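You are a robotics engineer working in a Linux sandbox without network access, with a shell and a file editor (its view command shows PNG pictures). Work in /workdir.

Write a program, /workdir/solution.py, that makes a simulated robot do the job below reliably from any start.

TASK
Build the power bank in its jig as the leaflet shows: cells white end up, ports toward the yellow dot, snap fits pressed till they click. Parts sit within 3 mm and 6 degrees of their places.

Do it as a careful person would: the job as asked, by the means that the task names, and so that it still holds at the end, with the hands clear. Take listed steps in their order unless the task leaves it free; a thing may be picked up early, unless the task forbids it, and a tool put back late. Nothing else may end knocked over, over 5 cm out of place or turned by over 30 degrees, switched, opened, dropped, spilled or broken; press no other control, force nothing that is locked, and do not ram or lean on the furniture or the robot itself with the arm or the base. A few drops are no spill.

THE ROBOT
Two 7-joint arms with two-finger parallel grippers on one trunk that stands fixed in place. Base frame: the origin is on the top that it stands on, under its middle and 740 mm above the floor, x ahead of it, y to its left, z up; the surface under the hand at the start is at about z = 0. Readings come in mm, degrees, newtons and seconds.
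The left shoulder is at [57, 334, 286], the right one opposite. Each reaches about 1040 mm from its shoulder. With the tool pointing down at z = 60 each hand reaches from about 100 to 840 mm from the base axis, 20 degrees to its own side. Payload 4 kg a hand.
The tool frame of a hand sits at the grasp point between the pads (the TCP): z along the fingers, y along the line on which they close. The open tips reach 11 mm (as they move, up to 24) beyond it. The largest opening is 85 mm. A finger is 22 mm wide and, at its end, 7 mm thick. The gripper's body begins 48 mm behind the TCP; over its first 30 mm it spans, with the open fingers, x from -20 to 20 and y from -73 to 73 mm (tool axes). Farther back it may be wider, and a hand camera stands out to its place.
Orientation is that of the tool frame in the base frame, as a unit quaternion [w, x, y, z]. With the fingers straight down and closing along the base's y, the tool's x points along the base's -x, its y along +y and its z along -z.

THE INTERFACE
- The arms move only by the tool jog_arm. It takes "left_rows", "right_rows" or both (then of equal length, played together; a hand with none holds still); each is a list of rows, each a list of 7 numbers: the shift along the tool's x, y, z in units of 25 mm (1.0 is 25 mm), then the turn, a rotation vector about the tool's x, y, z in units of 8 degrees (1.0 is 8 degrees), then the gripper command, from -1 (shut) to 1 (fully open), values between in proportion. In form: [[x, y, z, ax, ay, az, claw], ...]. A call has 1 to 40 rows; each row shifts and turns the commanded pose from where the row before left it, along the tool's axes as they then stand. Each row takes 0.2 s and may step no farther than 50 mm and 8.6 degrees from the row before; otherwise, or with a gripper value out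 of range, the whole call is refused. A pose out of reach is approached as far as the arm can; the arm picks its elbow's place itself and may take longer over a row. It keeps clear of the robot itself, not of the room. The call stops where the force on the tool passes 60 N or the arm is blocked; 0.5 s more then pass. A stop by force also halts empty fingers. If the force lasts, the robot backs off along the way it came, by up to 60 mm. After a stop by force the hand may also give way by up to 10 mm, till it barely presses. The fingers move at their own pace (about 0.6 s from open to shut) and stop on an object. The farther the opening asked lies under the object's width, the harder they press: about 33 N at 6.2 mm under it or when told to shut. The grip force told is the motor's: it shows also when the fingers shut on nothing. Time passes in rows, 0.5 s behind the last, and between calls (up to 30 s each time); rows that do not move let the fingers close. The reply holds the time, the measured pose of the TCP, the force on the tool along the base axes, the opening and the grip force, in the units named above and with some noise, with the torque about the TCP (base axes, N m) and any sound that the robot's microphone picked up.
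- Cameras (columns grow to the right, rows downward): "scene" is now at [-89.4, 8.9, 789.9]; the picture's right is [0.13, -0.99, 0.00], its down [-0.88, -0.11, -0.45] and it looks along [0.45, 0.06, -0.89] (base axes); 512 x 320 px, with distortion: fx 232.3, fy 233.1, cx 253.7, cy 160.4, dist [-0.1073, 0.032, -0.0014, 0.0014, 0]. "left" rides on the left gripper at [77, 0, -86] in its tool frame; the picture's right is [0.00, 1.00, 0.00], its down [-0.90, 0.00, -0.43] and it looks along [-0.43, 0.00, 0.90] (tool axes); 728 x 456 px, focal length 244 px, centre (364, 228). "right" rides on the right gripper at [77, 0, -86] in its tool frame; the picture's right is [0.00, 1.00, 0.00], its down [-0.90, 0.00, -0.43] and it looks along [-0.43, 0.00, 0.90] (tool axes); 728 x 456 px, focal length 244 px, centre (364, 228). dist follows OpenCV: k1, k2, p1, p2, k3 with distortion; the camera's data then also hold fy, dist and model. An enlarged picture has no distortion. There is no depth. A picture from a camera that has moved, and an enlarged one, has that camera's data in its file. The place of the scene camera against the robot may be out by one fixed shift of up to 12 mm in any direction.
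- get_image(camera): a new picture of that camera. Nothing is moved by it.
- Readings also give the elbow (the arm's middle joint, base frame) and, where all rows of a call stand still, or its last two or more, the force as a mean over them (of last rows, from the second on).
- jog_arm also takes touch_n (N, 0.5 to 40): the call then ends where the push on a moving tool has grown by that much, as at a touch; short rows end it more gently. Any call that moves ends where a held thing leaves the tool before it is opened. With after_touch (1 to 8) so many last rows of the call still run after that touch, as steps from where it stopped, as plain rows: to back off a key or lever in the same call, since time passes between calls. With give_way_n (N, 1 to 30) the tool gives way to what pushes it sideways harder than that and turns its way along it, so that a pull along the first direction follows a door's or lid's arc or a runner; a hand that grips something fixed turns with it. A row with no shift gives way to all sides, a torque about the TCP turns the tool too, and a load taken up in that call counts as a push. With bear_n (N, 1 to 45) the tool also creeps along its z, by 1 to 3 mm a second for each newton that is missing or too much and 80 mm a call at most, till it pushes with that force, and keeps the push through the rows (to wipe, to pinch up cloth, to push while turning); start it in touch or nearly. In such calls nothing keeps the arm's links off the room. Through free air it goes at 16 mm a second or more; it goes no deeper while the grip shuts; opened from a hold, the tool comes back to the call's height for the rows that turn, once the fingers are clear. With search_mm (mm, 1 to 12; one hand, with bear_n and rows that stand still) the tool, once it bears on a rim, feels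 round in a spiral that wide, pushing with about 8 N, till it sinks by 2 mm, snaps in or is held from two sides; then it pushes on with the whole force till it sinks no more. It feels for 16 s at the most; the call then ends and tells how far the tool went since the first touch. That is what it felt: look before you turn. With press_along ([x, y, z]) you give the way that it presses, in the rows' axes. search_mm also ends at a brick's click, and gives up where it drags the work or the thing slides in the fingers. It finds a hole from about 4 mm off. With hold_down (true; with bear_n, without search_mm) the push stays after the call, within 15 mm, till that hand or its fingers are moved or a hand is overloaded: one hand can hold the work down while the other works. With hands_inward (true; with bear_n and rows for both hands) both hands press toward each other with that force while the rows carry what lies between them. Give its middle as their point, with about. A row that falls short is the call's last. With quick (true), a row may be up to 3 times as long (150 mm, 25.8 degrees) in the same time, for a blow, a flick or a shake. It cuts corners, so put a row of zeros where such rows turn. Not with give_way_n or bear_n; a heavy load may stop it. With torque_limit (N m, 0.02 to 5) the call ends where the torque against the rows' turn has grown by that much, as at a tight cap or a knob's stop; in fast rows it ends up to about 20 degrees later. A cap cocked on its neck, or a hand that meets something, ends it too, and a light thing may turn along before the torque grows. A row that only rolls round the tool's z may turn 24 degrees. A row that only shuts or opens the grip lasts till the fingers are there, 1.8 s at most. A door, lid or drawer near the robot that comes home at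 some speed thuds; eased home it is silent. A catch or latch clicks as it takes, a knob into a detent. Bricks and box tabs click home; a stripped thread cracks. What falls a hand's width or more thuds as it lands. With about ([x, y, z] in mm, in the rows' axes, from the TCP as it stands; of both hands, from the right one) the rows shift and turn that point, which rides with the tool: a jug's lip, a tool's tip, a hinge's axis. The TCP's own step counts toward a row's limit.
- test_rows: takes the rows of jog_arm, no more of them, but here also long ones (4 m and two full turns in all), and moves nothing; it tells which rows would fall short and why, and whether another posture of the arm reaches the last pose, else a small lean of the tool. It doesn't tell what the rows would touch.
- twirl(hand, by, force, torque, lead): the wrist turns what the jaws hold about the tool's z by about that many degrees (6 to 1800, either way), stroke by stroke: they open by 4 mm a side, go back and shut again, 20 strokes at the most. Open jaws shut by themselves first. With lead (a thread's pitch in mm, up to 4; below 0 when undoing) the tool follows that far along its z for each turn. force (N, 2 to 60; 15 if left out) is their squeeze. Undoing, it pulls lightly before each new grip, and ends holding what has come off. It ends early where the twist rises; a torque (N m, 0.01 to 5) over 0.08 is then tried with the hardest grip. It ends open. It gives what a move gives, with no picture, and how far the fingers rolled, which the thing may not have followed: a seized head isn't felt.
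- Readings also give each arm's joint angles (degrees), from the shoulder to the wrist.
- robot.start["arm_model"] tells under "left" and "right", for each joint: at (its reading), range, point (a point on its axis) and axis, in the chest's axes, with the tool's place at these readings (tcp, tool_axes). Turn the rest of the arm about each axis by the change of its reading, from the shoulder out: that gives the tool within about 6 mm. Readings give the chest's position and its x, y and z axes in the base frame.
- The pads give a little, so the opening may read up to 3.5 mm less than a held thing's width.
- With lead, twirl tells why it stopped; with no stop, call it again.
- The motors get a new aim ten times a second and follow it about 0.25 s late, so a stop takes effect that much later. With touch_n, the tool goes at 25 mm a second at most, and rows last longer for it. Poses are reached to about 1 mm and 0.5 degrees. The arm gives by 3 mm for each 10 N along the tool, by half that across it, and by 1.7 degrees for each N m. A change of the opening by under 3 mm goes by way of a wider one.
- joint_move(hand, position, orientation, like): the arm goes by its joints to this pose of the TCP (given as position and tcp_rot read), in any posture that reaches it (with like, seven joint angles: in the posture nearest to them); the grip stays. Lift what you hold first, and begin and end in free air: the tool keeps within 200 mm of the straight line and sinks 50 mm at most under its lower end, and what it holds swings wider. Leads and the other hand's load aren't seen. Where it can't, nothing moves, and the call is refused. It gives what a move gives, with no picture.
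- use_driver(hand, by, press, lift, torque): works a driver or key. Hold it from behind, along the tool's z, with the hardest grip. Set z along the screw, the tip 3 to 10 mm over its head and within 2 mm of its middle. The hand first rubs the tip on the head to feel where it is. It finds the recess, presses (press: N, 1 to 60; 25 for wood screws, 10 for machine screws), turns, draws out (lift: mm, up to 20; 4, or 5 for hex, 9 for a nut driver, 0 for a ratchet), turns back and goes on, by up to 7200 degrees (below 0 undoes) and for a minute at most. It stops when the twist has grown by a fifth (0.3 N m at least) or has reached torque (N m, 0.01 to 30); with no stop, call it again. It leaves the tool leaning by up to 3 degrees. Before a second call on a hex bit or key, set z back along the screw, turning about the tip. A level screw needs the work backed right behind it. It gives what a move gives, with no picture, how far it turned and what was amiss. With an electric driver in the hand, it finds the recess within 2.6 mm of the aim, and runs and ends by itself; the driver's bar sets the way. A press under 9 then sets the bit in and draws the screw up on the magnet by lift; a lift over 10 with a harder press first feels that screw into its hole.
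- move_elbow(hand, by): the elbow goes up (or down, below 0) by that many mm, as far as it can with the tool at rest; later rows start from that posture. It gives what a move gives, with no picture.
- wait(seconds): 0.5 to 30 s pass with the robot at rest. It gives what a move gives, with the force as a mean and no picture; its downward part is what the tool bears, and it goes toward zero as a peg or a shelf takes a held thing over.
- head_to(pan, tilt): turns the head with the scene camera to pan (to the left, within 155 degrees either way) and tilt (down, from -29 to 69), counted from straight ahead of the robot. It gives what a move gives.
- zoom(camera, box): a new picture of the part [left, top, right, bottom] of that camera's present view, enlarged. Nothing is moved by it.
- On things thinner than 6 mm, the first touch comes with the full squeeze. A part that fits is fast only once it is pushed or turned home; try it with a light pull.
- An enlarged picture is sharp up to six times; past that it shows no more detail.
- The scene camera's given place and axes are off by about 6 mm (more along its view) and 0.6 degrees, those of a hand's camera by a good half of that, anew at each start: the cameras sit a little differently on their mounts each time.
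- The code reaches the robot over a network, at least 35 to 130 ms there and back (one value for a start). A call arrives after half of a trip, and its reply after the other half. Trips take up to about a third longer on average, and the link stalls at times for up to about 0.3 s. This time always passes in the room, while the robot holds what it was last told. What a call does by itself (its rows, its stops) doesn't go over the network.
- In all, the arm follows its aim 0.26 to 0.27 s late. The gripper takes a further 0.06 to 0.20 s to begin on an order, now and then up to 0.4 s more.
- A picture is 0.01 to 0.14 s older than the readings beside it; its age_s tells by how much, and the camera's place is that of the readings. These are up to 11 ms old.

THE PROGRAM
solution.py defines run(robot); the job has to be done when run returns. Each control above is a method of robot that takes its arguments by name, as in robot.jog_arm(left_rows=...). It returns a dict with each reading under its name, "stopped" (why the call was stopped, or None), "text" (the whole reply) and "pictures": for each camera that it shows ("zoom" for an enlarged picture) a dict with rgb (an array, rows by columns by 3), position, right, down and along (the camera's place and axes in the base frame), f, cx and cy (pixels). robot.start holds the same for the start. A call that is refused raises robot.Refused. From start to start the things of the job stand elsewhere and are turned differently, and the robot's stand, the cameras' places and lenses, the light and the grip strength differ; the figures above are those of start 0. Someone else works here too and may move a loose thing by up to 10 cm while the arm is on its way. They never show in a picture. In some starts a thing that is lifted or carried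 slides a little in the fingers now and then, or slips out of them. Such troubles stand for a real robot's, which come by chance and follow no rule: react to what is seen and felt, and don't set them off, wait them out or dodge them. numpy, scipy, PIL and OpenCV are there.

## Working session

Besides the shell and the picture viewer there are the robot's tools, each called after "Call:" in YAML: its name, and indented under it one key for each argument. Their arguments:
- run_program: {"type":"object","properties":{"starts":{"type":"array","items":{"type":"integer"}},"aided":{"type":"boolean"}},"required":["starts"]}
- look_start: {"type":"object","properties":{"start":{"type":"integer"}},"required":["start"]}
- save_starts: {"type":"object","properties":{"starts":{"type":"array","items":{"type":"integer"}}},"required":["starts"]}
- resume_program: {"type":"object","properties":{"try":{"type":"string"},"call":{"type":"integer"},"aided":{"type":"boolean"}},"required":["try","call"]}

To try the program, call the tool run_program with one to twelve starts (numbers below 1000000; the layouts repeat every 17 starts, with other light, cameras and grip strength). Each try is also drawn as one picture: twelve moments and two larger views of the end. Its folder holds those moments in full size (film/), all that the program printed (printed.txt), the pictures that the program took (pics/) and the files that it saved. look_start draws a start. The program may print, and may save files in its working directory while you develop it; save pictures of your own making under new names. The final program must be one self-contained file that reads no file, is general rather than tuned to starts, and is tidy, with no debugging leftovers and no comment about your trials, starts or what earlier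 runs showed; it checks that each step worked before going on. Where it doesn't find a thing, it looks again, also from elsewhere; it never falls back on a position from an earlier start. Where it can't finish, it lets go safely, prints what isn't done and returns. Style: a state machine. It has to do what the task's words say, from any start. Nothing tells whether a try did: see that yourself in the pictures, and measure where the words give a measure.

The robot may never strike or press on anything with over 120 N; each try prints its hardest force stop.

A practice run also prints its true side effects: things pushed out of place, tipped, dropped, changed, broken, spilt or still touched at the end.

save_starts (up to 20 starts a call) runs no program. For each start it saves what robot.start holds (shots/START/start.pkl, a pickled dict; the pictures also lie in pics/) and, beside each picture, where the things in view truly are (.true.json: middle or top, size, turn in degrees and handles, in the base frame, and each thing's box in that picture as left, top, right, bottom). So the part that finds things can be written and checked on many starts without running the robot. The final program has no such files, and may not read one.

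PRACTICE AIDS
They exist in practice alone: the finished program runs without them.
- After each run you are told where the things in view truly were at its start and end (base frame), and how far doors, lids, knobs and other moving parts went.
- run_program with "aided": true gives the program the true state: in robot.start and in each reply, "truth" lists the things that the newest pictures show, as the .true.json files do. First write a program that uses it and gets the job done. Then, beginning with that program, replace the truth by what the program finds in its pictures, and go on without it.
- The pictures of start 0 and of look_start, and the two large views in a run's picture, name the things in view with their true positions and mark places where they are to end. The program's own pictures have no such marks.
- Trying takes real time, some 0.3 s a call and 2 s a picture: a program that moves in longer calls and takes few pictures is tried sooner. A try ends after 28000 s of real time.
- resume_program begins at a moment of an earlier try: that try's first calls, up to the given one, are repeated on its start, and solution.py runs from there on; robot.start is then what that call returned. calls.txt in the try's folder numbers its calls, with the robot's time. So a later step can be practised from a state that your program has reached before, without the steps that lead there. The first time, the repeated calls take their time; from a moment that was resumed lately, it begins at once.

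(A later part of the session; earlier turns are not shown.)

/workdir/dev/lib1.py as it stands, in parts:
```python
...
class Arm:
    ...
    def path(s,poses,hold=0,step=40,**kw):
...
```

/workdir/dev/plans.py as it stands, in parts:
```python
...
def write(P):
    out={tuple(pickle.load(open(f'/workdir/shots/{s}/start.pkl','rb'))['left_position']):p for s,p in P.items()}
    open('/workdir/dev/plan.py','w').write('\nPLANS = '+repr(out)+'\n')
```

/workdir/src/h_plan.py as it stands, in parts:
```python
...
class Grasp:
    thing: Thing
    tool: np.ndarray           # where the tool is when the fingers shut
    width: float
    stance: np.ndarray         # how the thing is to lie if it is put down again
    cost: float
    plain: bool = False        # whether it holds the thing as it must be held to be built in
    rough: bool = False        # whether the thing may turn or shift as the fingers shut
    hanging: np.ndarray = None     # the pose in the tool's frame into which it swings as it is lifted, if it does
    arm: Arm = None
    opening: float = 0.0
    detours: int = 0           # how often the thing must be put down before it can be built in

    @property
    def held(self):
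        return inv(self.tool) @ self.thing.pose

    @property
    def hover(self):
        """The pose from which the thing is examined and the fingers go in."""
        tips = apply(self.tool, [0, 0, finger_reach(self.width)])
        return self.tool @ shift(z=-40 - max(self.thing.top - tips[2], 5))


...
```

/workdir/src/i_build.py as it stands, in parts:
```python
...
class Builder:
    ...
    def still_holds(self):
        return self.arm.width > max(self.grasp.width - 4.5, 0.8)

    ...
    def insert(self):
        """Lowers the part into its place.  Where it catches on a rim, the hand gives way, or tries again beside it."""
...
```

```bash
cd /workdir; cat src/d_fit.py src/e_find.py
```

```text
# ------------------------------------------------------------------ fitting shapes to edges

def visible_edges(kind, T, view, cover=()):
    """The edges of a thing at pose T that a view shows; cover lists (prisms, pose) in the way."""
    eye = apply(inv(T), view.eye)
    points, directions = map(np.concatenate, zip(*[p.edges(eye) for p in kind.prisms]))
    seen = view.inside(view.project(apply(T, points)), 4)
    for solid in kind.solids:
        seen &= ~solid.hides(points, eye, -0.35)
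    for prisms, place, margin in [(view.hand, view.tool, 0.7), *[(p, at, 0.3) for p, at in cover]]:
        back = inv(place)
        local, local_eye = apply(back @ T, points), apply(back, view.eye)
        for solid in prisms:
            seen &= ~solid.hides(local, local_eye, margin)
    return points[seen], directions[seen]


def edge_pixels(points, directions, T, view):
    """Pixel places of edge points, the edges' normals in the picture, and mm per pixel."""
    world = apply(T, points)
    pixels = view.project(world)
    along = view.project(apply(T, points + 0.1 * directions)) - pixels
    along /= np.linalg.norm(along, axis=1, keepdims=True) + 1e-9
    return pixels, np.c_[-along[:, 1], along[:, 0]], view.pixel_size(world)


def find_edges(view, pixels, normals, scale, reach):
    """The way along each normal to the likeliest edge (pixels), and that edge's strength."""
    span = max(reach / np.median(scale), 1.0)
    steps = np.arange(-int(4 * span) - 3, int(4 * span) + 4) * 0.5
    line = pixels[:, None] + steps[:, None] * normals[:, None]
    aside = np.c_[normals[:, 1], -normals[:, 0]][:, None] * 1.5
    tone = view.tone(0.8)
    profile = (sample(tone, line - aside) + sample(tone, line) + sample(tone, line + aside)) / 3
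    slope = np.linalg.norm(profile[:, 2:] - profile[:, :-2], axis=2)
    left, here, right = slope[:, :-2], slope[:, 1:-1], slope[:, 2:]
    steps = steps[2:-2]
    merit = np.sqrt(here) * (here >= left) * (here > right) * np.exp(-0.5 * (steps / span) ** 2)
    best = np.arange(len(pixels)), merit.argmax(1)
    curve = np.minimum(left[best] - 2 * here[best] + right[best], -1e-6)
    offset = steps[best[1]] + np.clip(0.25 * (left[best] - right[best]) / curve, -0.25, 0.25)
    return offset, here[best] * (merit[best] > 0)


def edge_weights(strength):
    return np.clip(strength / 0.3 - 0.15, 0, 1)


@dataclass
class Fit:
    pose: np.ndarray
    support: float      # share of the expected edges that were found in their places
    count: int          # number of edge points in view


def fit_edges(kind, T, views, freedom, frame=None, cover=(), reaches=(2.0, 1.4, 1.0, 0.7, 0.5, 0.4)):
    """Refines the pose T.  freedom holds how far it may shift and turn about each axis of frame."""
    if frame is None:
        frame = flat(*apply(T, kind.middle), heading(kind.lengthwise(T)))
    freedom = np.asarray(freedom, float)
    free = np.flatnonzero(freedom)
    local, step = inv(frame) @ T, np.zeros(6)
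    support, count = 0.0, 0
    for reach in reaches:
        now = frame @ twist(step) @ local
        nudged = [frame @ twist(step + 0.05 * np.eye(6)[k]) @ local for k in free]
        rows, misses, weights, slack = [], [], [], []
        for view in views:
            points, directions = visible_edges(kind, now, view, cover)
            if len(points) < 4:
                continue
            pixels, normals, scale = edge_pixels(points, directions, now, view)
            offset, strength = find_edges(view, pixels, normals, scale, reach)
            rows.append(np.stack([((view.project(apply(N, points)) - pixels) * normals).sum(1) * scale / 0.05
                                  for N in nudged], 1))
            misses.append(offset * scale)
            weights.append(edge_weights(strength))
            slack.append(np.maximum(0.45, 0.8 * scale))
        if not rows:
            return Fit(T, 0.0, 0)
        J, miss, weight, slack = map(np.concatenate, (rows, misses, weights, slack))
        prior = 0.5 / freedom[free] ** 2
        change = np.zeros(len(free))
        for _ in range(5):
            w = weight / (1 + ((miss - J @ change) / np.maximum(0.5 * reach, 0.5 * slack)) ** 2) ** 2
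            change = np.linalg.solve(J.T @ (J * w[:, None]) + np.diag(prior), J.T @ (w * miss) - prior * step[free])
        step[free] += change
        support = float(np.mean(np.minimum(2 * weight, 1) * (abs(miss - J @ change) < slack)))
        count = len(miss)
    return Fit(frame @ twist(step) @ local, support, count)


def hole_support(kind, T, views, cover):
    """How well views bear out a thing's holes, which tell best which side is up; a half if none shows."""
    holes = copy(kind)
    holes.prisms = [prism for prism in kind.prisms if prism.hole]
    fit = holes.prisms and fit_edges(holes, T, views, (1, 1, 0, 0, 0, 0), cover=cover, reaches=(0.7, 0.4))
    return fit.support if fit and fit.count > 15 else 0.5


def scan_edges(kind, poses, view, blur, cover=()):
    """How well the picture's edges bear out each of many poses near the first."""
    points, directions = visible_edges(kind, poses[0], view, cover)
    if len(points) < 4:
        return np.zeros(len(poses))
    _, normals, scale = edge_pixels(points, directions, poses[0], view)
    sigma = max(round(blur / np.median(scale), 1), 0.8)
    tone = view.tone(sigma)
    pixels = view.project(np.einsum("kij,nj->kni", poses[:, :3, :3], points) + poses[:, None, :3, 3])
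    step = sample(tone, pixels + sigma * normals) - sample(tone, pixels - sigma * normals)
    return np.tanh(np.linalg.norm(step, axis=2) / 1.2).mean(1)


def calibrate(views, jig, cover=()):
    """Finds the jig's pose and each camera's error on its mount from views of the jig by hand."""
    sides = list(views)
    unknown = np.zeros(3 + 6 * len(sides))
    seen = []
    for side in sides:
        for view in views[side]:
            seen.append((sides.index(side), view, fit_jig(view, jig, cover)))
    seen = [(k, view, fit.pose) for k, view, fit in seen if fit.support > 0.4]
    marks = np.array([(x, y, PLATE_TOP) for x in (-80, 0, 80) for y in (-28, 28)], float)
    targets = [view.project(apply(T, marks)) for _, view, T in seen]

    def misses(values):
        T = jig @ flat(values[0], values[1], 0, values[2])
        out = [values[3:] * np.tile([0.01] * 3 + [0.1] * 3, len(sides))]
        for (k, view, _), target in zip(seen, targets):
            view.remount(values[3 + 6 * k:9 + 6 * k])
            world = apply(T, marks)
            out.append(((view.project(world) - target) * view.pixel_size(world)[:, None]).ravel())
        return np.concatenate(out)

    result = least_squares(misses, unknown, loss="soft_l1", f_scale=0.3)
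    values = result.x
    misses(values)
    errors = {side: values[3 + 6 * k:9 + 6 * k] + CLOSE_RANGE_TRIM for k, side in enumerate(sides)}
    used = min(sum(k == i for k, _, _ in seen) for i in range(len(sides)))
    return jig @ flat(values[0], values[1], 0, values[2]), errors, used, float(np.sqrt(np.mean(result.fun ** 2)))


def fit_jig(view, jig, cover=()):
    """The jig's pose as one view of an uncalibrated camera shows it."""
    for xy, z, yaw, blur in ((around(18, 2), [0], [0], 1.8), (around(3, 1), around(8, 4), around(2, 1), 0.8)):
        poses = spread(jig, list(product(xy, xy, z, [0], [0], yaw)), jig)
        jig = poses[scan_edges(JIG, poses, view, blur, cover).argmax()]
    return fit_edges(JIG, jig, [view], (9, 9, 9, 1, 1, 3), cover=cover)


# ------------------------------------------------------------------ finding things by outline

def resting(kind, tilt, level=0.0):
    """The pose of a thing turned by tilt that lies on a level, its middle over the origin."""
    T = tilt @ shift(*-kind.middle)
    return shift(z=level - apply(T, kind.corners)[:, 2].min()) @ T


def reversed_pose(kind, T):
    """The thing turned half round about the vertical through its middle."""
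    middle = shift(*apply(T, kind.middle))
    return middle @ turn("z", 180) @ inv(middle) @ T


class Evidence:
    """How each pixel of a view speaks for or against a kind of thing.

    A score is 1 where the whole outline has the kind's colours and nothing around it has.
    """
    UNSEEN = 0.4

    def __init__(self, kind, view, taken):
        self.kind, self.view = kind, view
        mask, ground = view.mask(*kind.colours) & ~taken, view.mask(*GROUND) & ~view.hand_mask
        holes, _ = ndimage.label(~mask)
        areas = np.bincount(holes.ravel())
        bare = np.bincount(holes.ravel(), ground.ravel()) > 0.5 * areas
        small = areas * view.pixel_size(view.on_level(view.size / 2, 0)) ** 2 < 450
        self.own = (mask | (small & (~bare | kind.long))[holes]) & ~view.hand_mask
        blurred_rim = (cv2.dilate(self.own.astype(np.uint8), np.ones((3, 3))) > 0) & ~view.mask("mat")
        merit = np.select([self.own, blurred_rim, ground, taken], [1, 0.7, -0.2 if kind.glossy else -1, self.UNSEEN])
        self.merit = merit.astype(np.float32) - self.UNSEEN

    def _window(self, near, radius, size):
        """The part of the picture around a pixel, no finer than the kind needs."""
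        kind = self.kind
        zoom = min(2.0, size / (0.55 if kind.small else 1.6))
        reach = radius + 0.65 * np.linalg.norm(kind.size) / size + 8 / zoom
        corner, side = np.floor(near - reach), int(2 * reach * zoom) + 2
        warp = np.float32(np.c_[zoom * np.eye(2), (0.5 - corner) * zoom - 0.5])
        return corner, zoom, [cv2.warpAffine(image.astype(np.float32), warp, (side, side))
                              for image in (self.merit, self.own)]

    def match(self, rest, near, radius):
        """The score and pose of the best place near a pixel for a thing that lies like rest."""
        kind, view, height = self.kind, self.view, apply(rest, self.kind.middle)[2]
        size = max(float(view.pixel_size(view.on_level(near, height))), 0.02)
        corner, zoom, (merit, own) = self._window(near, radius, size)
        rim = int(np.clip(4 * zoom / size, 3, 6))
        spill = 1.3 if kind.small else 0.8

        def place(yaw, pixel, radius):
            x, y, _ = view.on_level(pixel, height)
            polygons = [(p - pixel) * zoom for p in view.outlines(kind.solids, flat(x, y, 0, yaw) @ rest)]
            anchor = np.ceil(-np.concatenate(polygons).min(0).clip(max=0)) + rim + 1
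            shape = (np.concatenate(polygons).max(0).clip(min=0) + anchor + rim + 2).astype(int)
            low, high = ((pixel - corner + way * radius) * zoom + way + 0.5 for way in (-1, 1))
            low, high = np.clip([low, high + 1], 0, len(own)).astype(int)
            if shape.max() > 2 * len(own) or (high <= low).any():
                return -1.0, yaw, pixel
            fine = paint(np.zeros(4 * shape[::-1], np.uint8), [4 * (p + anchor + 0.5) for p in polygons])
            body = cv2.resize(fine.astype(np.float32), tuple(shape), interpolation=cv2.INTER_AREA)
            ring = cv2.dilate(body, np.ones((2 * rim + 1,) * 2)) - cv2.dilate(body, np.ones((3, 3)))
            options = dict(anchor=tuple(anchor.astype(int)), borderType=cv2.BORDER_CONSTANT)
            score = (cv2.filter2D(merit, -1, body / body.sum(), **options)
                     - cv2.filter2D(own, -1, spill * ring / ring.sum(), **options))
            _, value, _, at = cv2.minMaxLoc(score[low[1]:high[1], low[0]:high[0]])
            return value + self.UNSEEN, yaw, (low + at + 0.5) / zoom + corner

        round_on_top = not kind.symmetry and abs(rest[2, 2]) > 0.9
        step = 20 if kind.small else 7.5
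        yaws = [0] if round_on_top else np.arange(0, 360 if kind is STOPPER else 180, step)
        _, yaw, pixel = max((place(yaw, near, radius) for yaw in yaws), key=itemgetter(0))
        yaws = [0] if round_on_top else yaw + step * np.linspace(-0.8, 0.8, 9)
        score, yaw, pixel = max((place(yaw, pixel, 8 / size) for yaw in yaws), key=itemgetter(0))
        x, y, _ = view.on_level(pixel, height)
        return score, flat(x, y, 0, yaw) @ rest

    def rate(self, thing):
        """The score of a thing just where it is."""
        body = self.view.covered(thing.kind.solids, thing.pose)
        ring = self.view.covered(thing.kind.solids, thing.pose, 2 + 2 / self.view.scale_at(thing.middle)) & ~body
        return self.UNSEEN + self.merit[body].mean() - self.own[ring].mean() if body.any() and ring.any() else 0.0


def best_thing(kinds, view, taken, near, radius, level):
    """The likeliest thing of these kinds near a pixel.  Upright is tried first."""
    evidence, found = {kind: Evidence(kind, view, taken) for kind in kinds}, []
    for tumbled in (False, True):
        for kind in kinds:
            for tilt in kind.tumbled if tumbled else (UPRIGHT,):
                score, T = evidence[kind].match(resting(kind, tilt, level), near, radius)
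                for T in (T, reversed_pose(kind, T))[:1 + bool(kind.spots)]:
                    found.append(Thing(kind, T, score * (0.6 + 0.4 * spot_share(kind, T, view)) - 0.08 * tumbled))
        best = max(found, key=attrgetter("score"))
        if best.score > 0.68:
            break
    return best


def spot_share(kind, T, view):
    """The share of a thing's telltale spots that have their colours; a half if none can be seen."""
    if not kind.spots:
        return 1.0
    height = apply(inv(T), view.eye)[2]
    spots = [spot for spot in kind.spots if (height > spot[2] + 10 if spot[2] else height < -10)]
    if kind is REFLECTOR and abs(T[2, 2]) < 0.7:      # on its side, its ends mirror the mat
        return 0.7
    if not spots:
        return 0.5
    patch = np.array([(0, 0, 0), (1, 1, 0), (1, -1, 0), (-1, 1, 0), (-1, -1, 0)])
    shaded = {("white",): PALE} if T[2, 2] < 0.7 else {}
    seen, right = np.sum([view.shows(apply(T, place + patch), shaded.get(colours, colours))
                          for *place, colours in spots], (0, 2))
    return right / seen if seen else 0.5


def patches(mask, view, height, areas, allowed=None):
    """The patches of a mask within a range of areas, largest first, each with its middle and radius."""
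    _, index, stats, _ = cv2.connectedComponentsWithStats(mask.astype(np.uint8))
    found = []
    for k in 1 + np.argsort(-stats[1:, 4])[:200]:
        left, top, width, tall, area = stats[k]
        middle = np.array([left + width / 2, top + tall / 2])
        place = view.on_level(middle, height)
        if areas[0] < area * view.pixel_size(place) ** 2 < areas[1] and (allowed is None or allowed(place)):
            found.append((index == k, middle, max(width, tall) / 2))
    return found


def claim(thing, view):
    """The pixels that a thing accounts for.  Other things may lie on the jig and the fixtures."""
    kind, scale = thing.kind, view.scale_at(thing.middle)
    if view.pixel_size(thing.corners).max() <= 0:
        return np.zeros_like(view.hand_mask)
    inside = view.covered(kind.solids, thing.pose, min(2 / scale + 1, 30))
    if kind is LEAFLET:
        margin = view.covered(kind.solids, thing.pose, min(10 / scale, 40))
        return view.covered(kind.solids, thing.pose) | margin & view.mask(*PALE, "black")
    if kind is JIG:
        return inside & view.mask("slate") | view.covered(kind.prisms[1:], thing.pose, min(5 / scale, 40))
    if kind in FIXTURES:
        coloured = cv2.dilate(view.mask(*kind.colours).astype(np.uint8), np.ones((5, 5))) > 0
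        return inside & coloured & ~view.mask(*CELL.colours)
    return inside


def claims(things, view):
    return np.logical_or.reduce([view.hand_mask] + [claim(thing, view) for thing in things])


def find_things(view, taken, allowed, kinds, level):
    """The things of some like kinds that a view shows at allowed places outside the taken pixels, lying on a level."""
    kind, found = kinds[0], []
    short, medium, long = np.sort(kind.size)
    areas = (0.15 * long * short, (9 if long > 40 else 3.5) * long * medium)
    height = level + kind.middle[2]
    seeds = view.mask(*kind.colours)
    if kind is CELL:      # from above it shows as a thin ring
        seeds, areas = ndimage.binary_fill_holes(seeds), (0.4 * short ** 2, areas[1])
    thin = np.ones((int(np.clip(2.5 / view.scale_at(view.on_level(view.size / 2, level)), 2, 12)),) * 2, np.uint8)
    seeds = cv2.morphologyEx((seeds & ~taken).astype(np.uint8), cv2.MORPH_OPEN, thin)
    queue = patches(seeds, view, height, areas, allowed)[:12]
    while queue:
        patch, middle, radius = queue.pop(0)
        if (patch & ~taken).sum() < 0.3 * patch.sum():
            continue
        thing = best_thing(kinds, view, taken, middle, radius, level)
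        pixels = claim(thing, view)
        if thing.score > 0.5 and (pixels & patch & ~taken).sum() > 0.15 * patch.sum():
            found.append(thing)
            taken = taken | pixels
            if kind in (CELL, REFLECTOR):
                queue += patches(patch & ~taken, view, height, areas, allowed)
    return found


def bare_share(thing, view):
    """The share of a thing's outline where the view shows the bare ground; None if it is not in view."""
    if view.shows(thing.surface[::3], ())[0].mean() < 0.35:
        return None
    inside = view.covered(thing.kind.solids, thing.pose) & ~view.hand_mask
    return (inside & view.mask(*GROUND)).sum() / max(inside.sum(), 1)


def find_jig(view):
    """The jig's rough pose in a view as a thing, or None."""
    evidence = Evidence(JIG, view, ~view.mask(*JIG.colours, *GROUND, "black") | view.hand_mask)
    x, y, z, colours = JIG.spots[0]
    near_dot = [(x + dx, y + dy, z) for dx, dy in product(around(6, 2), repeat=2)]
    found = []
    for _, middle, radius in patches(view.mask("slate") & ~view.hand_mask, view, 10, (1500, 20000),
                                     lambda place: np.linalg.norm(place) < 900)[:5]:
        score, T = evidence.match(UPRIGHT, middle, 1.5 * radius)
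        for T in (T, reversed_pose(JIG, T)):
            if score > 0.7 and view.shows(apply(T, near_dot), colours)[1].mean() > 0.1:
                found.append(Thing(JIG, T, score))
    return max(found, key=attrgetter("score"), default=None)


def find_leaflet(views, jig):
    """The leaflet that stands behind the jig, by the pale margin along its foot and sides."""
    easel = LEAFLET.solids[0]
    along, heights = np.linspace(-0.47, 0.47, 16) * easel.width, np.linspace(10, 110, 8)

    def border(inset):
        foot = [(easel.lean * inset, y, inset) if inset > 0 else (inset, y, 0) for y in along]
        return np.array(foot + [(easel.lean * z, side * (easel.width / 2 - inset), z)
                                for z in heights for side in (1, -1)])

    best, score = shift(*jig[:2, 3] + (180, 0)), 0.0
    for steps in ((around(100, 5), around(150, 10), around(8, 2)), (around(6, 2), around(10, 2), around(2, 0.5))):
        poses = spread(best, [(x, y, 0, 0, 0, yaw) for x, y, yaw in product(*steps)], best)
        seen, right = 20.0, 0.0
        for points, colours in ((border(5), PALE), (border(-6), GROUND)):
            world = np.einsum("kij,nj->kni", poses[:, :3, :3], points) + poses[:, None, :3, 3]
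            for view in views:
                counts = np.sum(view.shows(world, colours), 2)
                seen, right = seen + counts[0], right + counts[1]
        best, score = poses[(right / seen).argmax()], (right / seen).max()
    return Thing(LEAFLET, best, score)


# ------------------------------------------------------------------ measuring from close by

def measure(thing, views, others, fallen=False):
    """The thing with its pose as views from two places show it.  One that has fallen may lie on another."""
    near = [other for other in others if other.kind not in (LEAFLET, PILLAR) and thing.distance_to(other) < 80]
    guesses, eye = [thing], views[0].eye
    for level in {round(other.top) for other in near if fallen and other.top < 30 and thing.distance_to(other) < 3}:
        if level > thing.level + 4:
            rise = (eye - thing.middle) * (level - thing.level) / (eye - thing.middle)[2]
            guesses.append(replace(thing, pose=shift(*rise) @ thing.pose))
    return max((measure_on_level(guess, views, near, fallen) for guess in guesses),
               key=lambda found: found.score - 0.1 * (found.level > thing.level + 4))


def measure_on_level(thing, views, near, fallen):
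    """Measures a thing that lies about as high as was thought, any way up."""
    kind = thing.kind
    views = sorted(views, key=lambda view: -round(thing.hidden_share(view.eye, near) * 3))
    view = views[-1]
    cover = [(other.kind.solids, other.pose) for other in near if other.top > thing.top + 3 or kind is CELL]
    propped = kind not in FIXTURES and any(thing.distance_to(other) < 3 for other in near)
    masking = [other for other in near if other.top > thing.top + 3 or other.kind in FIXTURES
               or other.top > thing.level + 3 and kind.resembles(other.kind)]
    evidence = Evidence(kind, view, claims([other for other in masking if other.score > 0.7], view))

    def fitted(guess):
        fit = (fit_freely(kind, guess, views, cover) if fallen and kind is SLEEVE
               else fit_resting(kind, guess, views, cover, propped))
        found = Thing(kind, fit.pose, examined=True)
        spots = max(spot_share(kind, fit.pose, view) for view in views)
        found.score = (fit.support + evidence.rate(found)) / 2 * (0.5 + 0.5 * spots)
        if fallen and not kind.small:
            found.score += 0.3 * (hole_support(kind, fit.pose, views, cover) - 0.6)
        return found

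    def merit(found):
        as_known = thing.examined and not thing.upright and found.pose[:3, 2] @ thing.pose[:3, 2] > 0.7
        return found.score + (0.05 * kind.small if fallen or kind is STOPPER else 0.2) * found.upright + 0.15 * as_known

    found = [fitted(thing.pose)]
    for tilt in (UPRIGHT, *kind.tumbled):
        _, T = evidence.match(resting(kind, tilt, thing.level), view.project(thing.middle),
                              (16 if fallen else 10) / view.scale_at(thing.middle))
        two_ways = kind.symmetry == 360 or not kind.long and abs(T[2, 2]) < 0.9
        found += [fitted(T) for T in (T, reversed_pose(kind, T))[:1 + two_ways]]
        if two_ways and kind.small and fallen:
            found.append(fitted(fit_any_heading(kind, T, views, cover)))
        best = max(found, key=merit)
        if best.upright and not fallen and best.score > (0.8 if kind is STOPPER else 0.65):
            break
    return best


def fit_any_heading(kind, T, views, cover):
    """The pose near T, turned any way about the vertical, that the edges bear out best."""
    middle, fits = shift(*apply(T, kind.middle)), []
    for yaw in range(0, 360, 15):
        poses = spread(T, [(x, y, 0, 0, 0, yaw) for x, y in product(around(5, 1), repeat=2)], middle)
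        merit = sum(scan_edges(kind, poses, view, 0.6, cover) for view in views)
        fits += [fit_edges(kind, guess, views, (3, 3, 0, 0, 0, 4), cover=cover) for guess in poses[[0, merit.argmax()]]]
    return max(fits, key=attrgetter("support")).pose


def fit_freely(kind, T, views, cover):
    """Fits a large thing that may lean at any angle."""
    moves = np.array(list(product((0, -1, 1), repeat=6))) * (1, 1, 1, 1.5, 0.3, 0.6)
    for step in (4, 4, 4, 3, 3, 2, 2, 1):
        poses = spread(T, step * moves, T @ shift(*kind.middle))
        T = poses[sum(scan_edges(kind, poses, view, 0.4 * step, cover) for view in views).argmax()]
    return fit_edges(kind, T, views, (3, 3, 3, 4, 2, 4), cover=cover)


def fit_resting(kind, T, views, cover, propped):
    """Fits a thing that lies on the mat or, if another is near enough to prop it, higher up or aslant."""
    def heights(T):
        return apply(T, kind.corners)[:, 2]

    spin = 4 if kind.symmetry or abs(T[2, 2]) < 0.9 else 0
    slope = 12 if kind.long else 24 if kind is CELL and spin else 0
    frame = flat(*apply(T, kind.middle), heading(kind.lengthwise(T)))
    sight = apply(inv(frame), views[-1].eye)
    rises = [rise for rise in around(24, 1.5) if heights(T).min() + rise > -3]
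    steps = [(*(sight * rise / sight[2] + (along, 0, 0)), 0, pitch, 0) for rise, along, pitch
             in product(rises, around(min(slope, 4), 2), around(slope, 2))]
    poses = spread(T, steps, frame)
    merit = sum(scan_edges(kind, poses, view, 0.7, cover) for view in views)
    aloft = fit_edges(kind, poses[merit.argmax()], views, (3, 3, 3, 4 * kind.long, slope / 3, spin), cover=cover)

    up = np.round(T[2, :3]) if abs(T[2, :3]).max() > 0.95 else T[2, :3]
    tilt = Rotation.align_vectors([0, 0, 1], T[:3, :3] @ up)[0].as_rotvec(degrees=True)
    level = spread(T, [(0, 0, 0, *tilt)], shift(*frame[:3, 3]))[0]
    level = spread(level, [(*sight * -heights(level).min() / sight[2], 0, 0, 0)], frame)[0]
    on_mat = fit_edges(kind, level, views, (3, 3, 0, 0, 0, spin), cover=cover)
    raised = heights(aloft.pose).mean() - heights(on_mat.pose).mean() > 1.5
    return aloft if raised and aloft.support > on_mat.support + (0 if propped else 0.25) else on_mat


def shows_seated(thing, view, built):
    """Whether a view shows a thing just where it should be among the built ones, the right way up."""
    cover = [(other.kind.solids, other.pose) for other in built]
    fit = fit_edges(thing.kind, thing.pose, [view], (1.5, 1.5, 0, 0, 0, 0), cover=cover)
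    return fit.support > 0.85 and gap(fit.pose, thing.pose)[0] < 2.5 and spot_share(thing.kind, fit.pose, view) > 0.75


def bite(kind, held):
    """How far a held thing can slide before it leaves the fingers."""
    return float(np.clip(finger_reach(kind.grip[2]) - apply(held, kind.corners)[:, 2].min(), 0, 38))


def squared(kind, held, width):
    """The pose into which fingers that have shut to a width roll a long thing that they took aslant."""
    on_side = abs(held[1, 2]) > 0.8 or width < kind.size[1] - 3.5
    roll = np.degrees(np.arctan2(held[1, 2], held[1, 1])) + 90 * on_side
    T = held @ shift(*kind.middle) @ turn("x", wrap(2 * roll) / 2) @ shift(*-kind.middle)
    return shift(y=-T[1, 2] * width / 2 - T[1, 3]) @ T      # on its side, its underside lies against a pad


def measure_held(kind, held, view):
    """The fit of a thing between the fingers, in which it may have slid or swung; its pose is the tool's frame.

    A small thing shows too little of its distance to tell a slide from a shift across, so it is given one or the other.
    """
    pads, start = view.tool @ shift(z=16), view.tool @ held
    big, spin = not kind.small, 0.5 if kind.symmetry else 0
    best = fit_edges(kind, start, [view], (1.5, 0.5, 1.5 * big, 0, 2 * big, spin), pads)
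    merit = best.support + 0.06 - 0.06 * kind.small * max(gap(start, best.pose)[0] - 1.2, 0)
    slides = sorted(np.arange(-30 if big else -8, bite(kind, held)), key=abs)
    for across, swings in ((around(2 * big, 1), [0]), (around(12 * big, 1.5), around(15, 2.5))):
        poses = spread(start, [(x, 0, z, 0, swing, 0) for x, z, swing in product(across, slides, swings)], pads)
        for k in np.argsort(-scan_edges(kind, poses, view, 0.6))[:6:3]:
            slid = fit_edges(kind, poses[k], [view], (1.5 * big, 0.5, 1.5, 0, 2, spin), pads)
            moved = inv(pads) @ slid.pose @ inv(start) @ pads
            value = slid.support - 0.012 * abs(rotvec(moved)[1]) - 0.008 * abs(moved[0, 3])
            if value > merit:
                best, merit = slid, value
    return Fit(inv(view.tool) @ best.pose, best.support, best.count)
```

```bash
cd /workdir; cat src/f_bench.py; cat dev/dry.py | head -150
```

```text
# ------------------------------------------------------------------ what is known of the bench

def distance_to_boxes(points, boxes):
    """How near points come to boxes, given as rows of x0, x1, y0, y1, z0, z1; 18 mm at most."""
    low, high, points = boxes[:, ::2].T, boxes[:, 1::2].T, points.T
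    for axis in (2, 0, 1):
        points = points[:, (points[axis] > low[axis].min() - 18) & (points[axis] < high[axis].max() + 18)]
    squares = sum(np.maximum(abs(p - (a + b)[:, None] / 2) - (b - a)[:, None] / 2, 0) ** 2
                  for p, a, b in zip(points, low, high))
    return float(np.sqrt(squares.min(initial=18.0 ** 2)))


def box_corners(boxes):
    return np.array([corner for box in boxes for corner in product(box[:2], box[2:4], box[4:])])


def box_points(boxes):
    """Points all through boxes, 10 mm apart at most."""
    axes = [[np.linspace(a, b, int((b - a) / 10) + 2) for a, b in box.reshape(3, 2)] for box in boxes]
    return np.concatenate([np.stack(np.meshgrid(*lines), -1).reshape(-1, 3) for lines in axes])


def bounding_box(points):
    return np.c_[points.min(0), points.max(0)].reshape(1, 6)


class Bench:
    """The jig, the parts built into it, the loose things around it and the walls."""
    GRID, FINE_GRID, EXTENT, RANGE = 10, 4, (1100, 1800), 570

    def __init__(self, jig, views):
        self.jig = jig
        self.plate = jig.pose @ shift(z=PLATE_TOP)
        self.leaflet = find_leaflet(views, jig.pose)
        self.fixed = [jig, self.leaflet, *[Thing(PILLAR, shift(x, y)) for x, y in PILLARS]]
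        self.finished = Thing(POWER_BANK, self.plate)
        self.built, self.loose = [], []
        self.excess = 0.0          # how much higher than planned the housing has come to stand
        self.rejected = []         # sightings that a closer look did not bear out
        self.fallen = set()        # the kinds of which a part has left the fingers
        self.origin = np.array([-100.0, self.plate[1, 3] - self.EXTENT[1] / 2])
        self.extent = self._mat_extent(views)
        self.walls = self._walls()
        for view in views:
            self.update(view)

    # The room

    def _places(self, grid):
        return np.moveaxis(np.mgrid[:self.EXTENT[0]:grid, :self.EXTENT[1]:grid], 0, -1) + self.origin

    def _cells(self, places, grid):
        cells = np.clip(np.round((places[..., :2] - self.origin) / grid), 0, np.divide(self.EXTENT, grid) - 1)
        return tuple(np.moveaxis(cells.astype(int), -1, 0))

    def _mat_extent(self, views):
        """How far the mat goes ahead, to the right and to the left."""
        places = self._places(self.GRID)
        points = np.dstack([places, np.zeros(places.shape[:2])])
        floor = np.zeros(places.shape[:2], bool)
        for view in views:
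            pixels = view.project(points)
            u, v = np.moveaxis(np.clip(pixels, 0, view.size - 1).astype(int), -1, 0)
            floor |= view.inside(pixels) & (view.mask(*GROUND) | claim(self.jig, view))[v, u]
        floor = ndimage.binary_opening(floor, np.ones((3, 3)))
        regions, _ = ndimage.label(ndimage.binary_closing(floor, np.ones((3, 3)), iterations=4))
        x, y = np.moveaxis(places, -1, 0)
        off_mat = regions != regions[self._cells(self.plate[:3, 3], self.GRID)]
        ends = [np.ma.array(way, mask=off_mat).max(axis).compressed() for way, axis in ((x, 0), (-y, 1), (y, 1))]
        return np.array([np.percentile(values, 70) for values in ends]) * (1, -1, 1)

    def _walls(self):
        """Points on the robot's pillars and over the mat's edges, which count as walls except on the robot's side."""
        ahead, right, left = self.extent
        outline = [(ahead, y) for y in np.arange(right, left, self.GRID)]
        outline += product(np.arange(0, ahead, self.GRID), (right, left))
        outline += [point + place for place in PILLARS for point in PILLAR.solids[0].outline[::6]]
        return np.array([(x, y, z) for x, y in outline for z in range(0, 700, 25)])

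    def has_floor(self, place):
        ahead, right, left = self.extent
        return 0 < place[0] < ahead - 15 and right + 15 < place[1] < left - 15

    def holds(self, place):
        """Whether a part of the kit may be at a place."""
        return self.has_floor(place) and np.linalg.norm(place[:2] - self.plate[:2, 3]) < self.RANGE

    def obstacles(self, but=None, things=None):
        """Points on the walls and on all things, or on these, but one."""
        return np.concatenate([self.walls] + [thing.surface for thing in things or self.others() if thing is not but])

    def skyline(self, margin=16):
        """A function that tells how high points must be to pass over the jig and the parts within a margin of them."""
        grid = self.FINE_GRID
        obstacles = np.concatenate([thing.surface for thing in [self.jig] + self.built + self.loose])
        unknown = abs(self._places(grid)[..., 1] - self.plate[1, 3]) > self.RANGE + 90
        heights = np.float32(300 * unknown)
        np.maximum.at(heights, self._cells(obstacles, grid), obstacles[:, 2] + 14)
        heights = cv2.dilate(heights, cv2.getStructuringElement(cv2.MORPH_ELLIPSE, (margin // grid * 2 + 1,) * 2))
        return lambda points: heights[self._cells(points, grid)]

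    def headroom(self, place):
        """How high a load passes over a place: above the parts that may have been moved there or are not yet found."""
        tops = [thing.top for thing in self.loose
                if np.linalg.norm(thing.corners[:, :2] - place[:2], axis=1).min() < 160]
        tops += [kind.size[2] for kind in LEAFLET_STEPS if len(self.parts(kind)) < len(self.open_places(kind))]
        return 12 + max([16] + tops)

    # What lies where

    def update(self, view):
        """Forgets what a view shows to be gone and adds what is new in it."""
        for thing in list(self.loose):
            bare = bare_share(thing, view) or 0.0
            if bare > 0.8:
                self.loose.remove(thing)
            elif bare > 0.35:
                thing.score = min(thing.score, 0.7)
        for kind in filter(self.open_places, [kind for kind in LEAFLET_STEPS if kind in self.fallen]):
            self._look_on_jig(kind, view)
        taken = claims(self.fixed + self.built + [thing for thing in self._sure() if thing.kind not in DULL_PARTS], view)
        for kinds in filter(None, [tuple(filter(self.open_places, kinds)) for kinds in SEARCH_ORDER]):
            dull = kinds[0] in DULL_PARTS
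            found = find_things(view, taken | claims(self._sure() if dull else [], view), self.holds, kinds, 0.0)
            taken |= claims(found, view)
            for new in found:
                if not dull or not self._within(JIG, new.middle):
                    self._note(new)
        likely = self.likely_parts()
        self.loose = [thing for thing in self.loose if thing in likely or thing.score > 0.7
                      or thing.kind in FIXTURES and thing is self.parts(thing.kind)[0]]

    def _look_on_jig(self, kind, view):
        """Looks for a fallen part on top of what is built, and on the jig's plate."""
        alike = np.zeros_like(view.hand_mask)
        for thing in self.built:
            alike &= ~view.covered(thing.kind.solids, thing.pose)
            if kind.resembles(thing.kind):
                alike |= claim(thing, view)
        due = next(filter(self.open_places, LEAFLET_STEPS))
        for base, level, taken in ((POWER_BANK, PLATE_TOP + due.seat + due.entry, alike),
                                   (JIG, PLATE_TOP, claims(self.fixed + self.built, view))):
            taken = taken | claims(self._sure(), view)
            for new in find_things(view, taken, lambda place: self._within(base, place), (kind,), level):
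                self._note(new)

    def _sure(self):
        return [thing for thing in self.loose if thing.score > 0.72 or thing.level >= PLATE_TOP - 0.1]

    def _within(self, base, place):
        return np.all(abs(apply(inv(self.plate), place)[:2]) < base.size[:2] / 2 + 2)

    def _note(self, new):
        """Takes a sighting in, unless there is a better one of that thing or it has twice come to nothing."""
        group = next(kinds for kinds in SEARCH_ORDER if new.kind in kinds)
        twins = [thing for thing in self.loose if thing.kind in group and thing.overlaps(new)]
        refuted = sum(thing.kind is new.kind and thing.overlaps(new) for thing in self.rejected) > 1
        if not refuted and all(new.score > thing.score for thing in twins):
            self.loose = [thing for thing in self.loose if thing not in twins] + [new]

    def forget(self, thing):
        self.loose = [other for other in self.loose if other is not thing]

    def reject(self, thing):
        self.forget(thing)
        self.rejected.append(thing)

    def build_in(self, kind):
        self.built.append(Thing(kind, self.seat(kind)))
        self.loose = [thing for thing in self.loose if self.open_places(thing.kind)]
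        self.rejected.clear()

    def parts(self, kind):
        """The loose things of a kind, the surest first."""
        return sorted((thing for thing in self.loose if thing.kind is kind), key=attrgetter("score"), reverse=True)

    def likely_parts(self):
        """Of each kind of part the surest sightings, as many as are still to be built in."""
        return [thing for kind in LEAFLET_STEPS for thing in self.parts(kind)[:len(self.open_places(kind))]]

    def others(self, thing=None):
        return [other for other in self.fixed + self.built + self.loose if other is not thing]

    def open_places(self, kind):
        """The places along the jig that still lack a part of a kind."""
        return kind.places[sum(thing.kind is kind for thing in self.built):]

    def seat(self, kind):
        """The pose of a part in the next place for its kind."""
        return self.plate @ shift(self.open_places(kind)[0], 0, kind.seat + self.excess)

    def is_seated(self, thing):
        kind, off = thing.kind, inv(self.seat(thing.kind)) @ thing.pose
        turned = abs(wrap(heading(off[:3, 0]) * 360 / kind.symmetry)) * kind.symmetry / 360 if kind.symmetry else 0
        return np.linalg.norm(apply(off, kind.middle) - kind.middle) < 3.5 and off[2, 2] > 0.997 and turned < 4

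    def seats(self, kind, held):
        """The poses that a part may have in the next place.  A round one is turned so that the fingers close across."""
        yaws = range(0, 360, kind.symmetry) if kind.symmetry else np.array([0, 180]) - tool_yaw(inv(held))
        return [self.seat(kind) @ turn("z", yaw) for yaw in yaws]

    def loose_parts(self, T, boxes, but=None):
        """The loose parts that reach into boxes at pose T."""
        return [thing for thing in self.likely_parts()
                if thing is not but and distance_to_boxes(apply(inv(T), thing.surface), boxes) < 1.5]

    def in_the_way(self, kind):
        """The loose parts that would keep a part, or the hand with it, from its place."""
        x, tips, width = kind.grip
        tool = self.seat(kind) @ tool_down(x, 0, tips + finger_reach(width), 0)
        return (self.loose_parts(self.plate, np.array([[-70, 70, -18, 18, -12, 130]]))
                + self.loose_parts(tool, hand_boxes(width + 10)[:11]))

    def lying_on(self, thing):
        """The loose parts that would be thrown off if a thing were lifted."""
        inside = bounding_box(thing.kind.corners) + (4, -4, 4, -4, 0, 10)
        return [other for other in self.loose_parts(thing.pose, inside, thing)
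                if other.middle[2] > thing.middle[2] - 1 and other.kind.long]


"""offline dry run: fake robot and perception, real planner and state machine"""
import os
os.environ['OMP_NUM_THREADS']=os.environ['OPENBLAS_NUM_THREADS']='1'
import dv as G
from r import *
import time,traceback
cv2.setNumThreads(1)
LAY=pickle.load(open('lay.pkl','rb'));START=pickle.load(open('/workdir/shots/0/start.pkl','rb'))
LIM=np.array([175,126,175,145,175,117,175])
def th(t): return '%s %s yaw %.0f tilt %.0f' % (t.kind.name, t.middle.round(), heading(t.kind.lengthwise(t.pose)), np.degrees(np.arccos(np.clip(t.pose[2, 2], -1, 1))))
def links(a,q):
    A,B,C,D=(q*a.senses)[:4];E=a.shoulder+apply(turn('z',A)@turn('y',B),[0,a.sign*11.8,421]);T=a.tool_at(q);W=a.wrist(T)+a.shoulder
    return np.r_[np.linspace(a.shoulder,E,12)[3:],np.linspace(E,W,10),np.linspace(W,apply(T,[0,0,-100]),6)]
class FV:
    def __init__(s,arm,points,margin):
        s.tool=arm.now;s.cam=s.tool@CAMERA_MOUNT;s.eye=s.cam[:3,3];s.n=0
        l=apply(inv(s.cam),points);d=np.maximum(l[:,2:],30);p=l[:,:2]/d*CAMERA_F+np.divide(CAMERA_SIZE,2);pad=margin/d*CAMERA_F
        lo,hi=(p-pad).min(0),(p+pad).max(0);half=np.clip(max((hi-lo)/CAMERA_SIZE),1/6,1)*np.divide(CAMERA_SIZE,2);m=np.clip((lo+hi)/2,half,CAMERA_SIZE-half);s.lo,s.hi=m-half,m+half;s.hand=hand_prisms(arm.width)
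    def sees(s,t):
        l=apply(inv(s.cam),t.corners)
        if l[:,2].min()<20: return False
        p=l[:,:2]/l[:,2:]*CAMERA_F+np.divide(CAMERA_SIZE,2);ok=np.all((p>s.lo)&(p<s.hi),1)
        for h in s.hand: ok&=~h.hides(apply(inv(s.tool),t.corners),CAMERA_MOUNT[:3,3],0)
        return ok.mean()>.5 and t.hidden_share(s.eye,[o for o in W.all() if o is not t])<.6
class World:
    class Refused(Exception): pass
    def all(s): return s.fixed+s.built+s.loose
    def note(s,*a):
        s.log.append('%5.0f '%s.t+' '.join(map(str,a)))
    def event(s,k,*a):
        if k not in s.events or s.verbose: s.note('!!',k,*a)
        s.events.add(k)
    def reply(s,stopped=None,heard=None):
        r={'time':s.t,'stopped':stopped,'heard':heard,'text':'every row is in reach'}
        for a in s.arms:
            T=s.T[a];x,y,z,w=Rotation.from_matrix(T[:3,:3]).as_quat();q=s.q[a]
            r.update({a.side+'_position':T[:3,3].copy(),a.side+'_tcp_rot':[w,x,y,z],a.side+'_joint angles':q.copy(),a.side+'_gripper_width':s.w[a],a.side+'_elbow':links(a,q)[9]})
        return r
    def load(s,a): return next((t for t,h in s.held.items() if a in h),None)
    def check(s,a,T,q,kind):
        t=s.load(a);b=next(x for x in s.arms if x is not a)
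        if t: t.pose=T@s.held[t][a]
        hand=hand_boxes(s.w[a]);P=T[:3,3]
        for o in s.all():
            if o is t or o in s.held or (o.kind is not LEAFLET and np.linalg.norm(o.middle[:2]-P[:2])>450): continue
            if room_for(T,hand,o.surface)<.3 and s.state not in('insert','press') and not (s.state in('take','detour') and (o is s.b.grasp.thing or o.overlaps(s.b.grasp.thing) and o.kind is s.b.grasp.thing.kind or o is s.last)): s.event('hand-'+('part' if o in s.loose else o.kind.name[:7]),kind,s.state,a.side,P.round(),th(o))
            if t and s.state not in('insert',) and kind=='joint' and room_for(t.pose,bounding_box(t.kind.corners),o.surface)<.3: s.event('load-hit',s.state,P.round(),th(o))
        pts=apply(T,box_corners(hand));L=links(a,q);ah,ri,le=s.extent
        if pts[:,2].min()<-.5: s.event('hand-mat',kind,s.state,P.round())
        if pts[:,0].max()>ah or pts[:,1].min()<ri or L[:,0].max()>ah-45 or L[:,1].min()<ri+45: s.event('wall',kind,s.state,a.side,P.round())
        if cKDTree(L).query(s.fixed[1].surface)[0].min()<50: s.event('link-leaflet',kind,s.state,P.round())
        if L[:,2].min()<110 and any(cKDTree(L).query(o.surface)[0].min()<50 for o in s.built+s.loose if o not in s.held) or L[:,2].min()<48: s.event('link-low',kind,s.state,P.round())
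        d=np.linalg.norm(L[:,:2]-(-15,0),axis=1).min()
        if d<100: s.event('pole',kind,s.state,a.side,P.round(),round(d))
        d=cKDTree(np.r_[L,pts]).query(links(b,s.q[b]))[0].min()
        if d<95 and s.state!='hand_over': s.event('arms',kind,s.state,a.side,P.round(),round(d))
        if (abs(q)>LIM).any(): s.event('limit',kind,s.state,a.side,q.round())
    def joint_move(s,hand,position,orientation,like):
        a=s.arm[hand];w,x,y,z=orientation;T=pose(position,Rotation.from_quat([x,y,z,w]).as_matrix());q=s.q[a];p=np.array(like)
        if gap(a.tool_at(p),T)[0]>1: p=dls(a,p,T)
        for qq in np.linspace(q,p,int(abs(p-q).max()/5)+2)[1:]: s.check(a,a.tool_at(qq),qq,'joint')
        s.t+=.6+abs(p-q).max()/20;s.q[a],s.T[a]=p,T;s.check(a,T,p,'joint');return s.reply()
    def jog_arm(s,left_rows=None,right_rows=None,touch_n=None,**k):
        a=s.arms[left_rows is None];rows=left_rows or right_rows;T,q=s.T[a],s.q[a];stopped=None
        s.fingers(a,(rows[0][6]+1)*42.5);t=s.load(a)
        for r in rows:
            N=T@twist(np.array(r[:6])*([25]*3+[8]*3));s.t+=.2
            if touch_n and t and s.state!='take' and apply(N@s.held[t][a],t.kind.corners)[:,2].min()<-.5: stopped='as much as was asked';break
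            T=N
            if gap(a.tool_at(q),T)[0]>12 or r is rows[-1]: q=dls(a,q,T,25);s.check(a,T,q,'jog')
        s.T[a],s.q[a]=T,q;s.t+=.6
        if t: t.pose=T@s.held[t][a]
        return s.reply(stopped)
    def fingers(s,a,opening):
        t=s.load(a);T=s.T[a]
        if t and opening>s.w[a]+1:
            del s.held[t][a];s.w[a]=opening;s.last=t
            if not s.held[t]:
                del s.held[t]
                if s.state!='insert': s.land(t)
        elif not t:
            if opening<1 and s.state in('take','hand_over'):
                for o in s.loose:
                    p=apply(inv(T),o.surface);p=p[(abs(p[:,0])<11)&(p[:,2]<24)&(p[:,2]>-14)&(abs(p[:,1])<s.w[a]/2)]
                    if len(p):
                        w=s.b.grasp.width if s.state=='take' else o.kind.size[1]
                        if s.state=='take' and s.b.grasp.hanging is not None: s.held[o]={a:s.b.grasp.hanging};s.w[a]=1.8;s.soft=True;return
                        s.held.setdefault(o,{})[a]=inv(T)@o.pose;s.w[a]=w-.3;return
            s.w[a]=opening
    def land(s,t):
        if t.level>3: s.event('let fall',th(t))
        best=max((UPRIGHT,*t.kind.tumbled,*[inv(x) for x in t.kind.tumbled]),key=lambda R:R[2,:3]@t.pose[2,:3])
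        if not t.kind.symmetry and abs(t.pose[2,2])<.5: up=t.pose[2,:3]*(1,1,0);up/=np.linalg.norm(up)
        else: up=best[2,:3]
        R=pose(axes=Rotation.align_vectors([0,0,1],t.pose[:3,:3]@up)[0].as_matrix())@pose(axes=t.pose[:3,:3]);t.pose=shift(*t.middle[:2])@resting(t.kind,R)
        s.note('lies',th(t))
    def test_rows(s,**k): return {'text':'every row is in reach'}
    def wait(s,seconds): s.t+=seconds;return s.reply()
    def move_elbow(s,hand,by):
        a=s.arm[hand];p=a.posture(s.T[a]);s.t+=2
        if p is not None: s.q[a]=p
        return s.reply()
def noisy(t,d,score,ex=False):
    m=shift(*t.middle);return Thing(t.kind,m@flat(*W.rng.normal(0,d,2),0,W.rng.normal(0,d))@inv(m)@t.pose,score,ex)
def twin(t,r=16): return min((o for o in W.loose if o.kind is t.kind and np.linalg.norm(o.middle-t.middle)<r),key=lambda o:np.linalg.norm(o.middle-t.middle),default=None)
def look(arm,points=None,margin=10.,box=None): arm.rest();return FV(arm,points,margin)
Arm.look=look
def update(B,v):
    for t in list(B.loose):
        if not twin(t) and v.sees(t): B.loose.remove(t)
    for t in W.loose:
        if t not in W.held and t.kind in LEAFLET_STEPS and B.open_places(t.kind) and B.holds(t.middle) and v.sees(t) and not any(o.kind is t.kind and o.overlaps(t) for o in B.loose): B._note(noisy(t,1.,.85))
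Bench.update=update
def fmeasure(t,views,others,fallen=False):
    o=twin(t)
    if o and not any(v.sees(o) for v in views) and CURB[0]==t: W.event('blind',th(t))
    return noisy(o,.3,.85,True) if o else Thing(t.kind,t.pose,.2,True)
CURB=[None]
G.measure=fmeasure;G.bare_share=lambda t,v:0. if twin(t) else 1.;G.shows_seated=lambda *a:True
G.measure_held=lambda kind,held,v:Fit(W.held[W.load(W.b.arm)][W.b.arm],.9,100)
def insert(b):
    arm,kind=b.arm,b.kind;tool=b.seat@inv(b.held);t=W.load(arm);arm.settle(shift(z=max(arm.aim[2,3]-tool[2,3],0))@tool);arm.follow([tool],12);b.let_go();arm.rise(kind.size[2]+10 if kind is not CELL else 70)
    if not b.bench.is_seated(t): W.event('not seated',th(t))
    W.loose.remove(t);W.built.append(t);return State.ADVANCE
Builder.insert=insert
def wrapstate(name):
    old=getattr(Builder,name)
    def new(b):
        W.state=name;W.count[name]=W.count.get(name,0)+1;c=time.process_time();r=old(b);g=b.grasp
        W.note(name,'->',r.name,'cpu %.1f'%(time.process_time()-c),(g.arm.side,th(g.thing),'yaw %.0f lean %.0f w %.0f det %d cost %.0f'%(tool_yaw(g.tool),np.degrees(np.arcsin(g.tool[2,0])),g.width,g.detours,g.cost)) if name=='choose' and r in(State.EXAMINE,State.TAKE) else '')
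        return r
    setattr(Builder,name,new)
for st in State:
    if st is not State.DONE: wrapstate(st.value)
G.print=lambda *a:W.note('PRINT',*a)
def free_pose(kind,tilt,centre,spread_,gapmin,others,B,rng,yaw=None):
    for n in range(400):
        r=spread_*np.sqrt(rng.uniform())*(1+n/100);ang=rng.uniform(0,6.28);p=centre[:2]+r*np.array([np.cos(ang),np.sin(ang)])
        t=Thing(kind,flat(*p,0,rng.uniform(0,360) if yaw is None else yaw)@resting(kind,tilt))
        if not B.holds(t.middle) or t.corners[:,0].min()<10 or t.corners[:,0].max()>B.extent[0]-40: continue
        l=others[1]
        if abs(apply(inv(l.pose),t.corners)[:,1]).min()<215 and apply(inv(l.pose),t.corners)[:,0].max()>-gapmin: continue
        if all(t.distance_to(o)>gapmin for o in others if np.linalg.norm(o.middle[:2]-p)<330): return t
def scenario(seed,mode,verbose=False):
    """mode: moved / fallen / full"""
    global W
    rng=np.random.default_rng(seed);W=World();W.rng=rng;W.verbose=verbose;W.t=0;W.log=[];W.events=set();W.held={};W.count={};W.last=None;W.start=START;W.state=''
    dump,extent,n=LAY[seed%17];ts=things(dump);jig=ts[0];W.extent=jig.middle[[0,1,1]]+(365,-666,660)
    B=Bench.__new__(Bench);G.find_leaflet=lambda *a:ts[1];Bench._mat_extent=lambda *a:W.extent+rng.uniform(-15,5,3)*(1,-1,1);B.__init__(jig,[])
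    b=W.b=Builder(W);b.bench=B;b.planner=Planner(B,b.arms);W.arms=b.arms;W.arm={a.side:a for a in b.arms};W.fixed=list(B.fixed)
```

```bash
cd /workdir; python3 - <<'E'
import sys; sys.path.insert(0,'dev')
import re
def sub(f,a,b):
    s=open(f).read(); assert s.count(a)==1,(a,s.count(a)); open(f,'w').write(s.replace(a,b))
sub('src/i_build.py',"self.grasp.width - 4.5, 0.8)","self.grasp.width - 4.5, 0.55)")
sub('src/h_plan.py',"""    tool: np.ndarray           # where the tool is when the fingers shut
    width: float
    stance: np.ndarray         # how the thing is to lie if it is put down again
    cost: float
    plain: bool = False        # whether it holds the thing as it must be held to be built in
    rough: bool = False        # whether the thing may turn or shift as the fingers shut
    hanging: np.ndarray = None     # the pose in the tool's frame into which it swings as it is lifted, if it does
    arm: Arm = None
    opening: float = 0.0
    detours: int = 0           # how often""","""    tool: np.ndarray               # where the tool is when the fingers shut
    width: float
    stance: np.ndarray             # how the thing is to lie if it is put down again
    cost: float
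    plain: bool = False            # whether it holds the thing as it must be held to be built in
    rough: bool = False            # whether the thing may turn or shift as the fingers shut
    hanging: np.ndarray = None     # the pose in the tool's frame into which it swings as it is lifted, if it does
    arm: Arm = None
    opening: float = 0.0
    detours: int = 0               # how often""")
E
dev/build.sh dev/log.py; cd dev; (time timeout 500 python3 dry.py moved "range(0,34)") 2>&1 | tail -12
```

```text
26 ok top cap [131.  84.   5.] yaw 175 tilt 0 t=39 cpu=1 ex 1 det 0 ho 0 se 0 tr 0 
27 ok torch lens [ 285. -185.    4.] yaw 32 tilt 0 t=30 cpu=1 ex 1 det 0 ho 0 se 0 tr 0 
28 ok charge board [ 329. -490.    6.] yaw -106 tilt 0 t=41 cpu=1 ex 1 det 0 ho 0 se 0 tr 0 
29 ok sleeve [392.  59.  46.] yaw -86 tilt 0 t=34 cpu=1 ex 1 det 0 ho 0 se 0 tr 0 
30 ok cell [174. 334.  33.] yaw 135 tilt 0 t=43 cpu=2 ex 1 det 0 ho 0 se 0 tr 0 
31 ok dust stopper [ 282. -197.    7.] yaw -137 tilt 0 t=29 cpu=1 ex 1 det 0 ho 0 se 0 tr 0 
32 ok torch lens [ 197. -154.    4.] yaw -49 tilt 0 t=31 cpu=1 ex 1 det 0 ho 0 se 0 tr 0 
33 ok cell [  89. -216.   33.] yaw 77 tilt 0 t=36 cpu=1 ex 1 det 0 ho 0 se 0 tr 0 

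real	1m8.967s
user	1m6.458s
sys	0m0.501s
```

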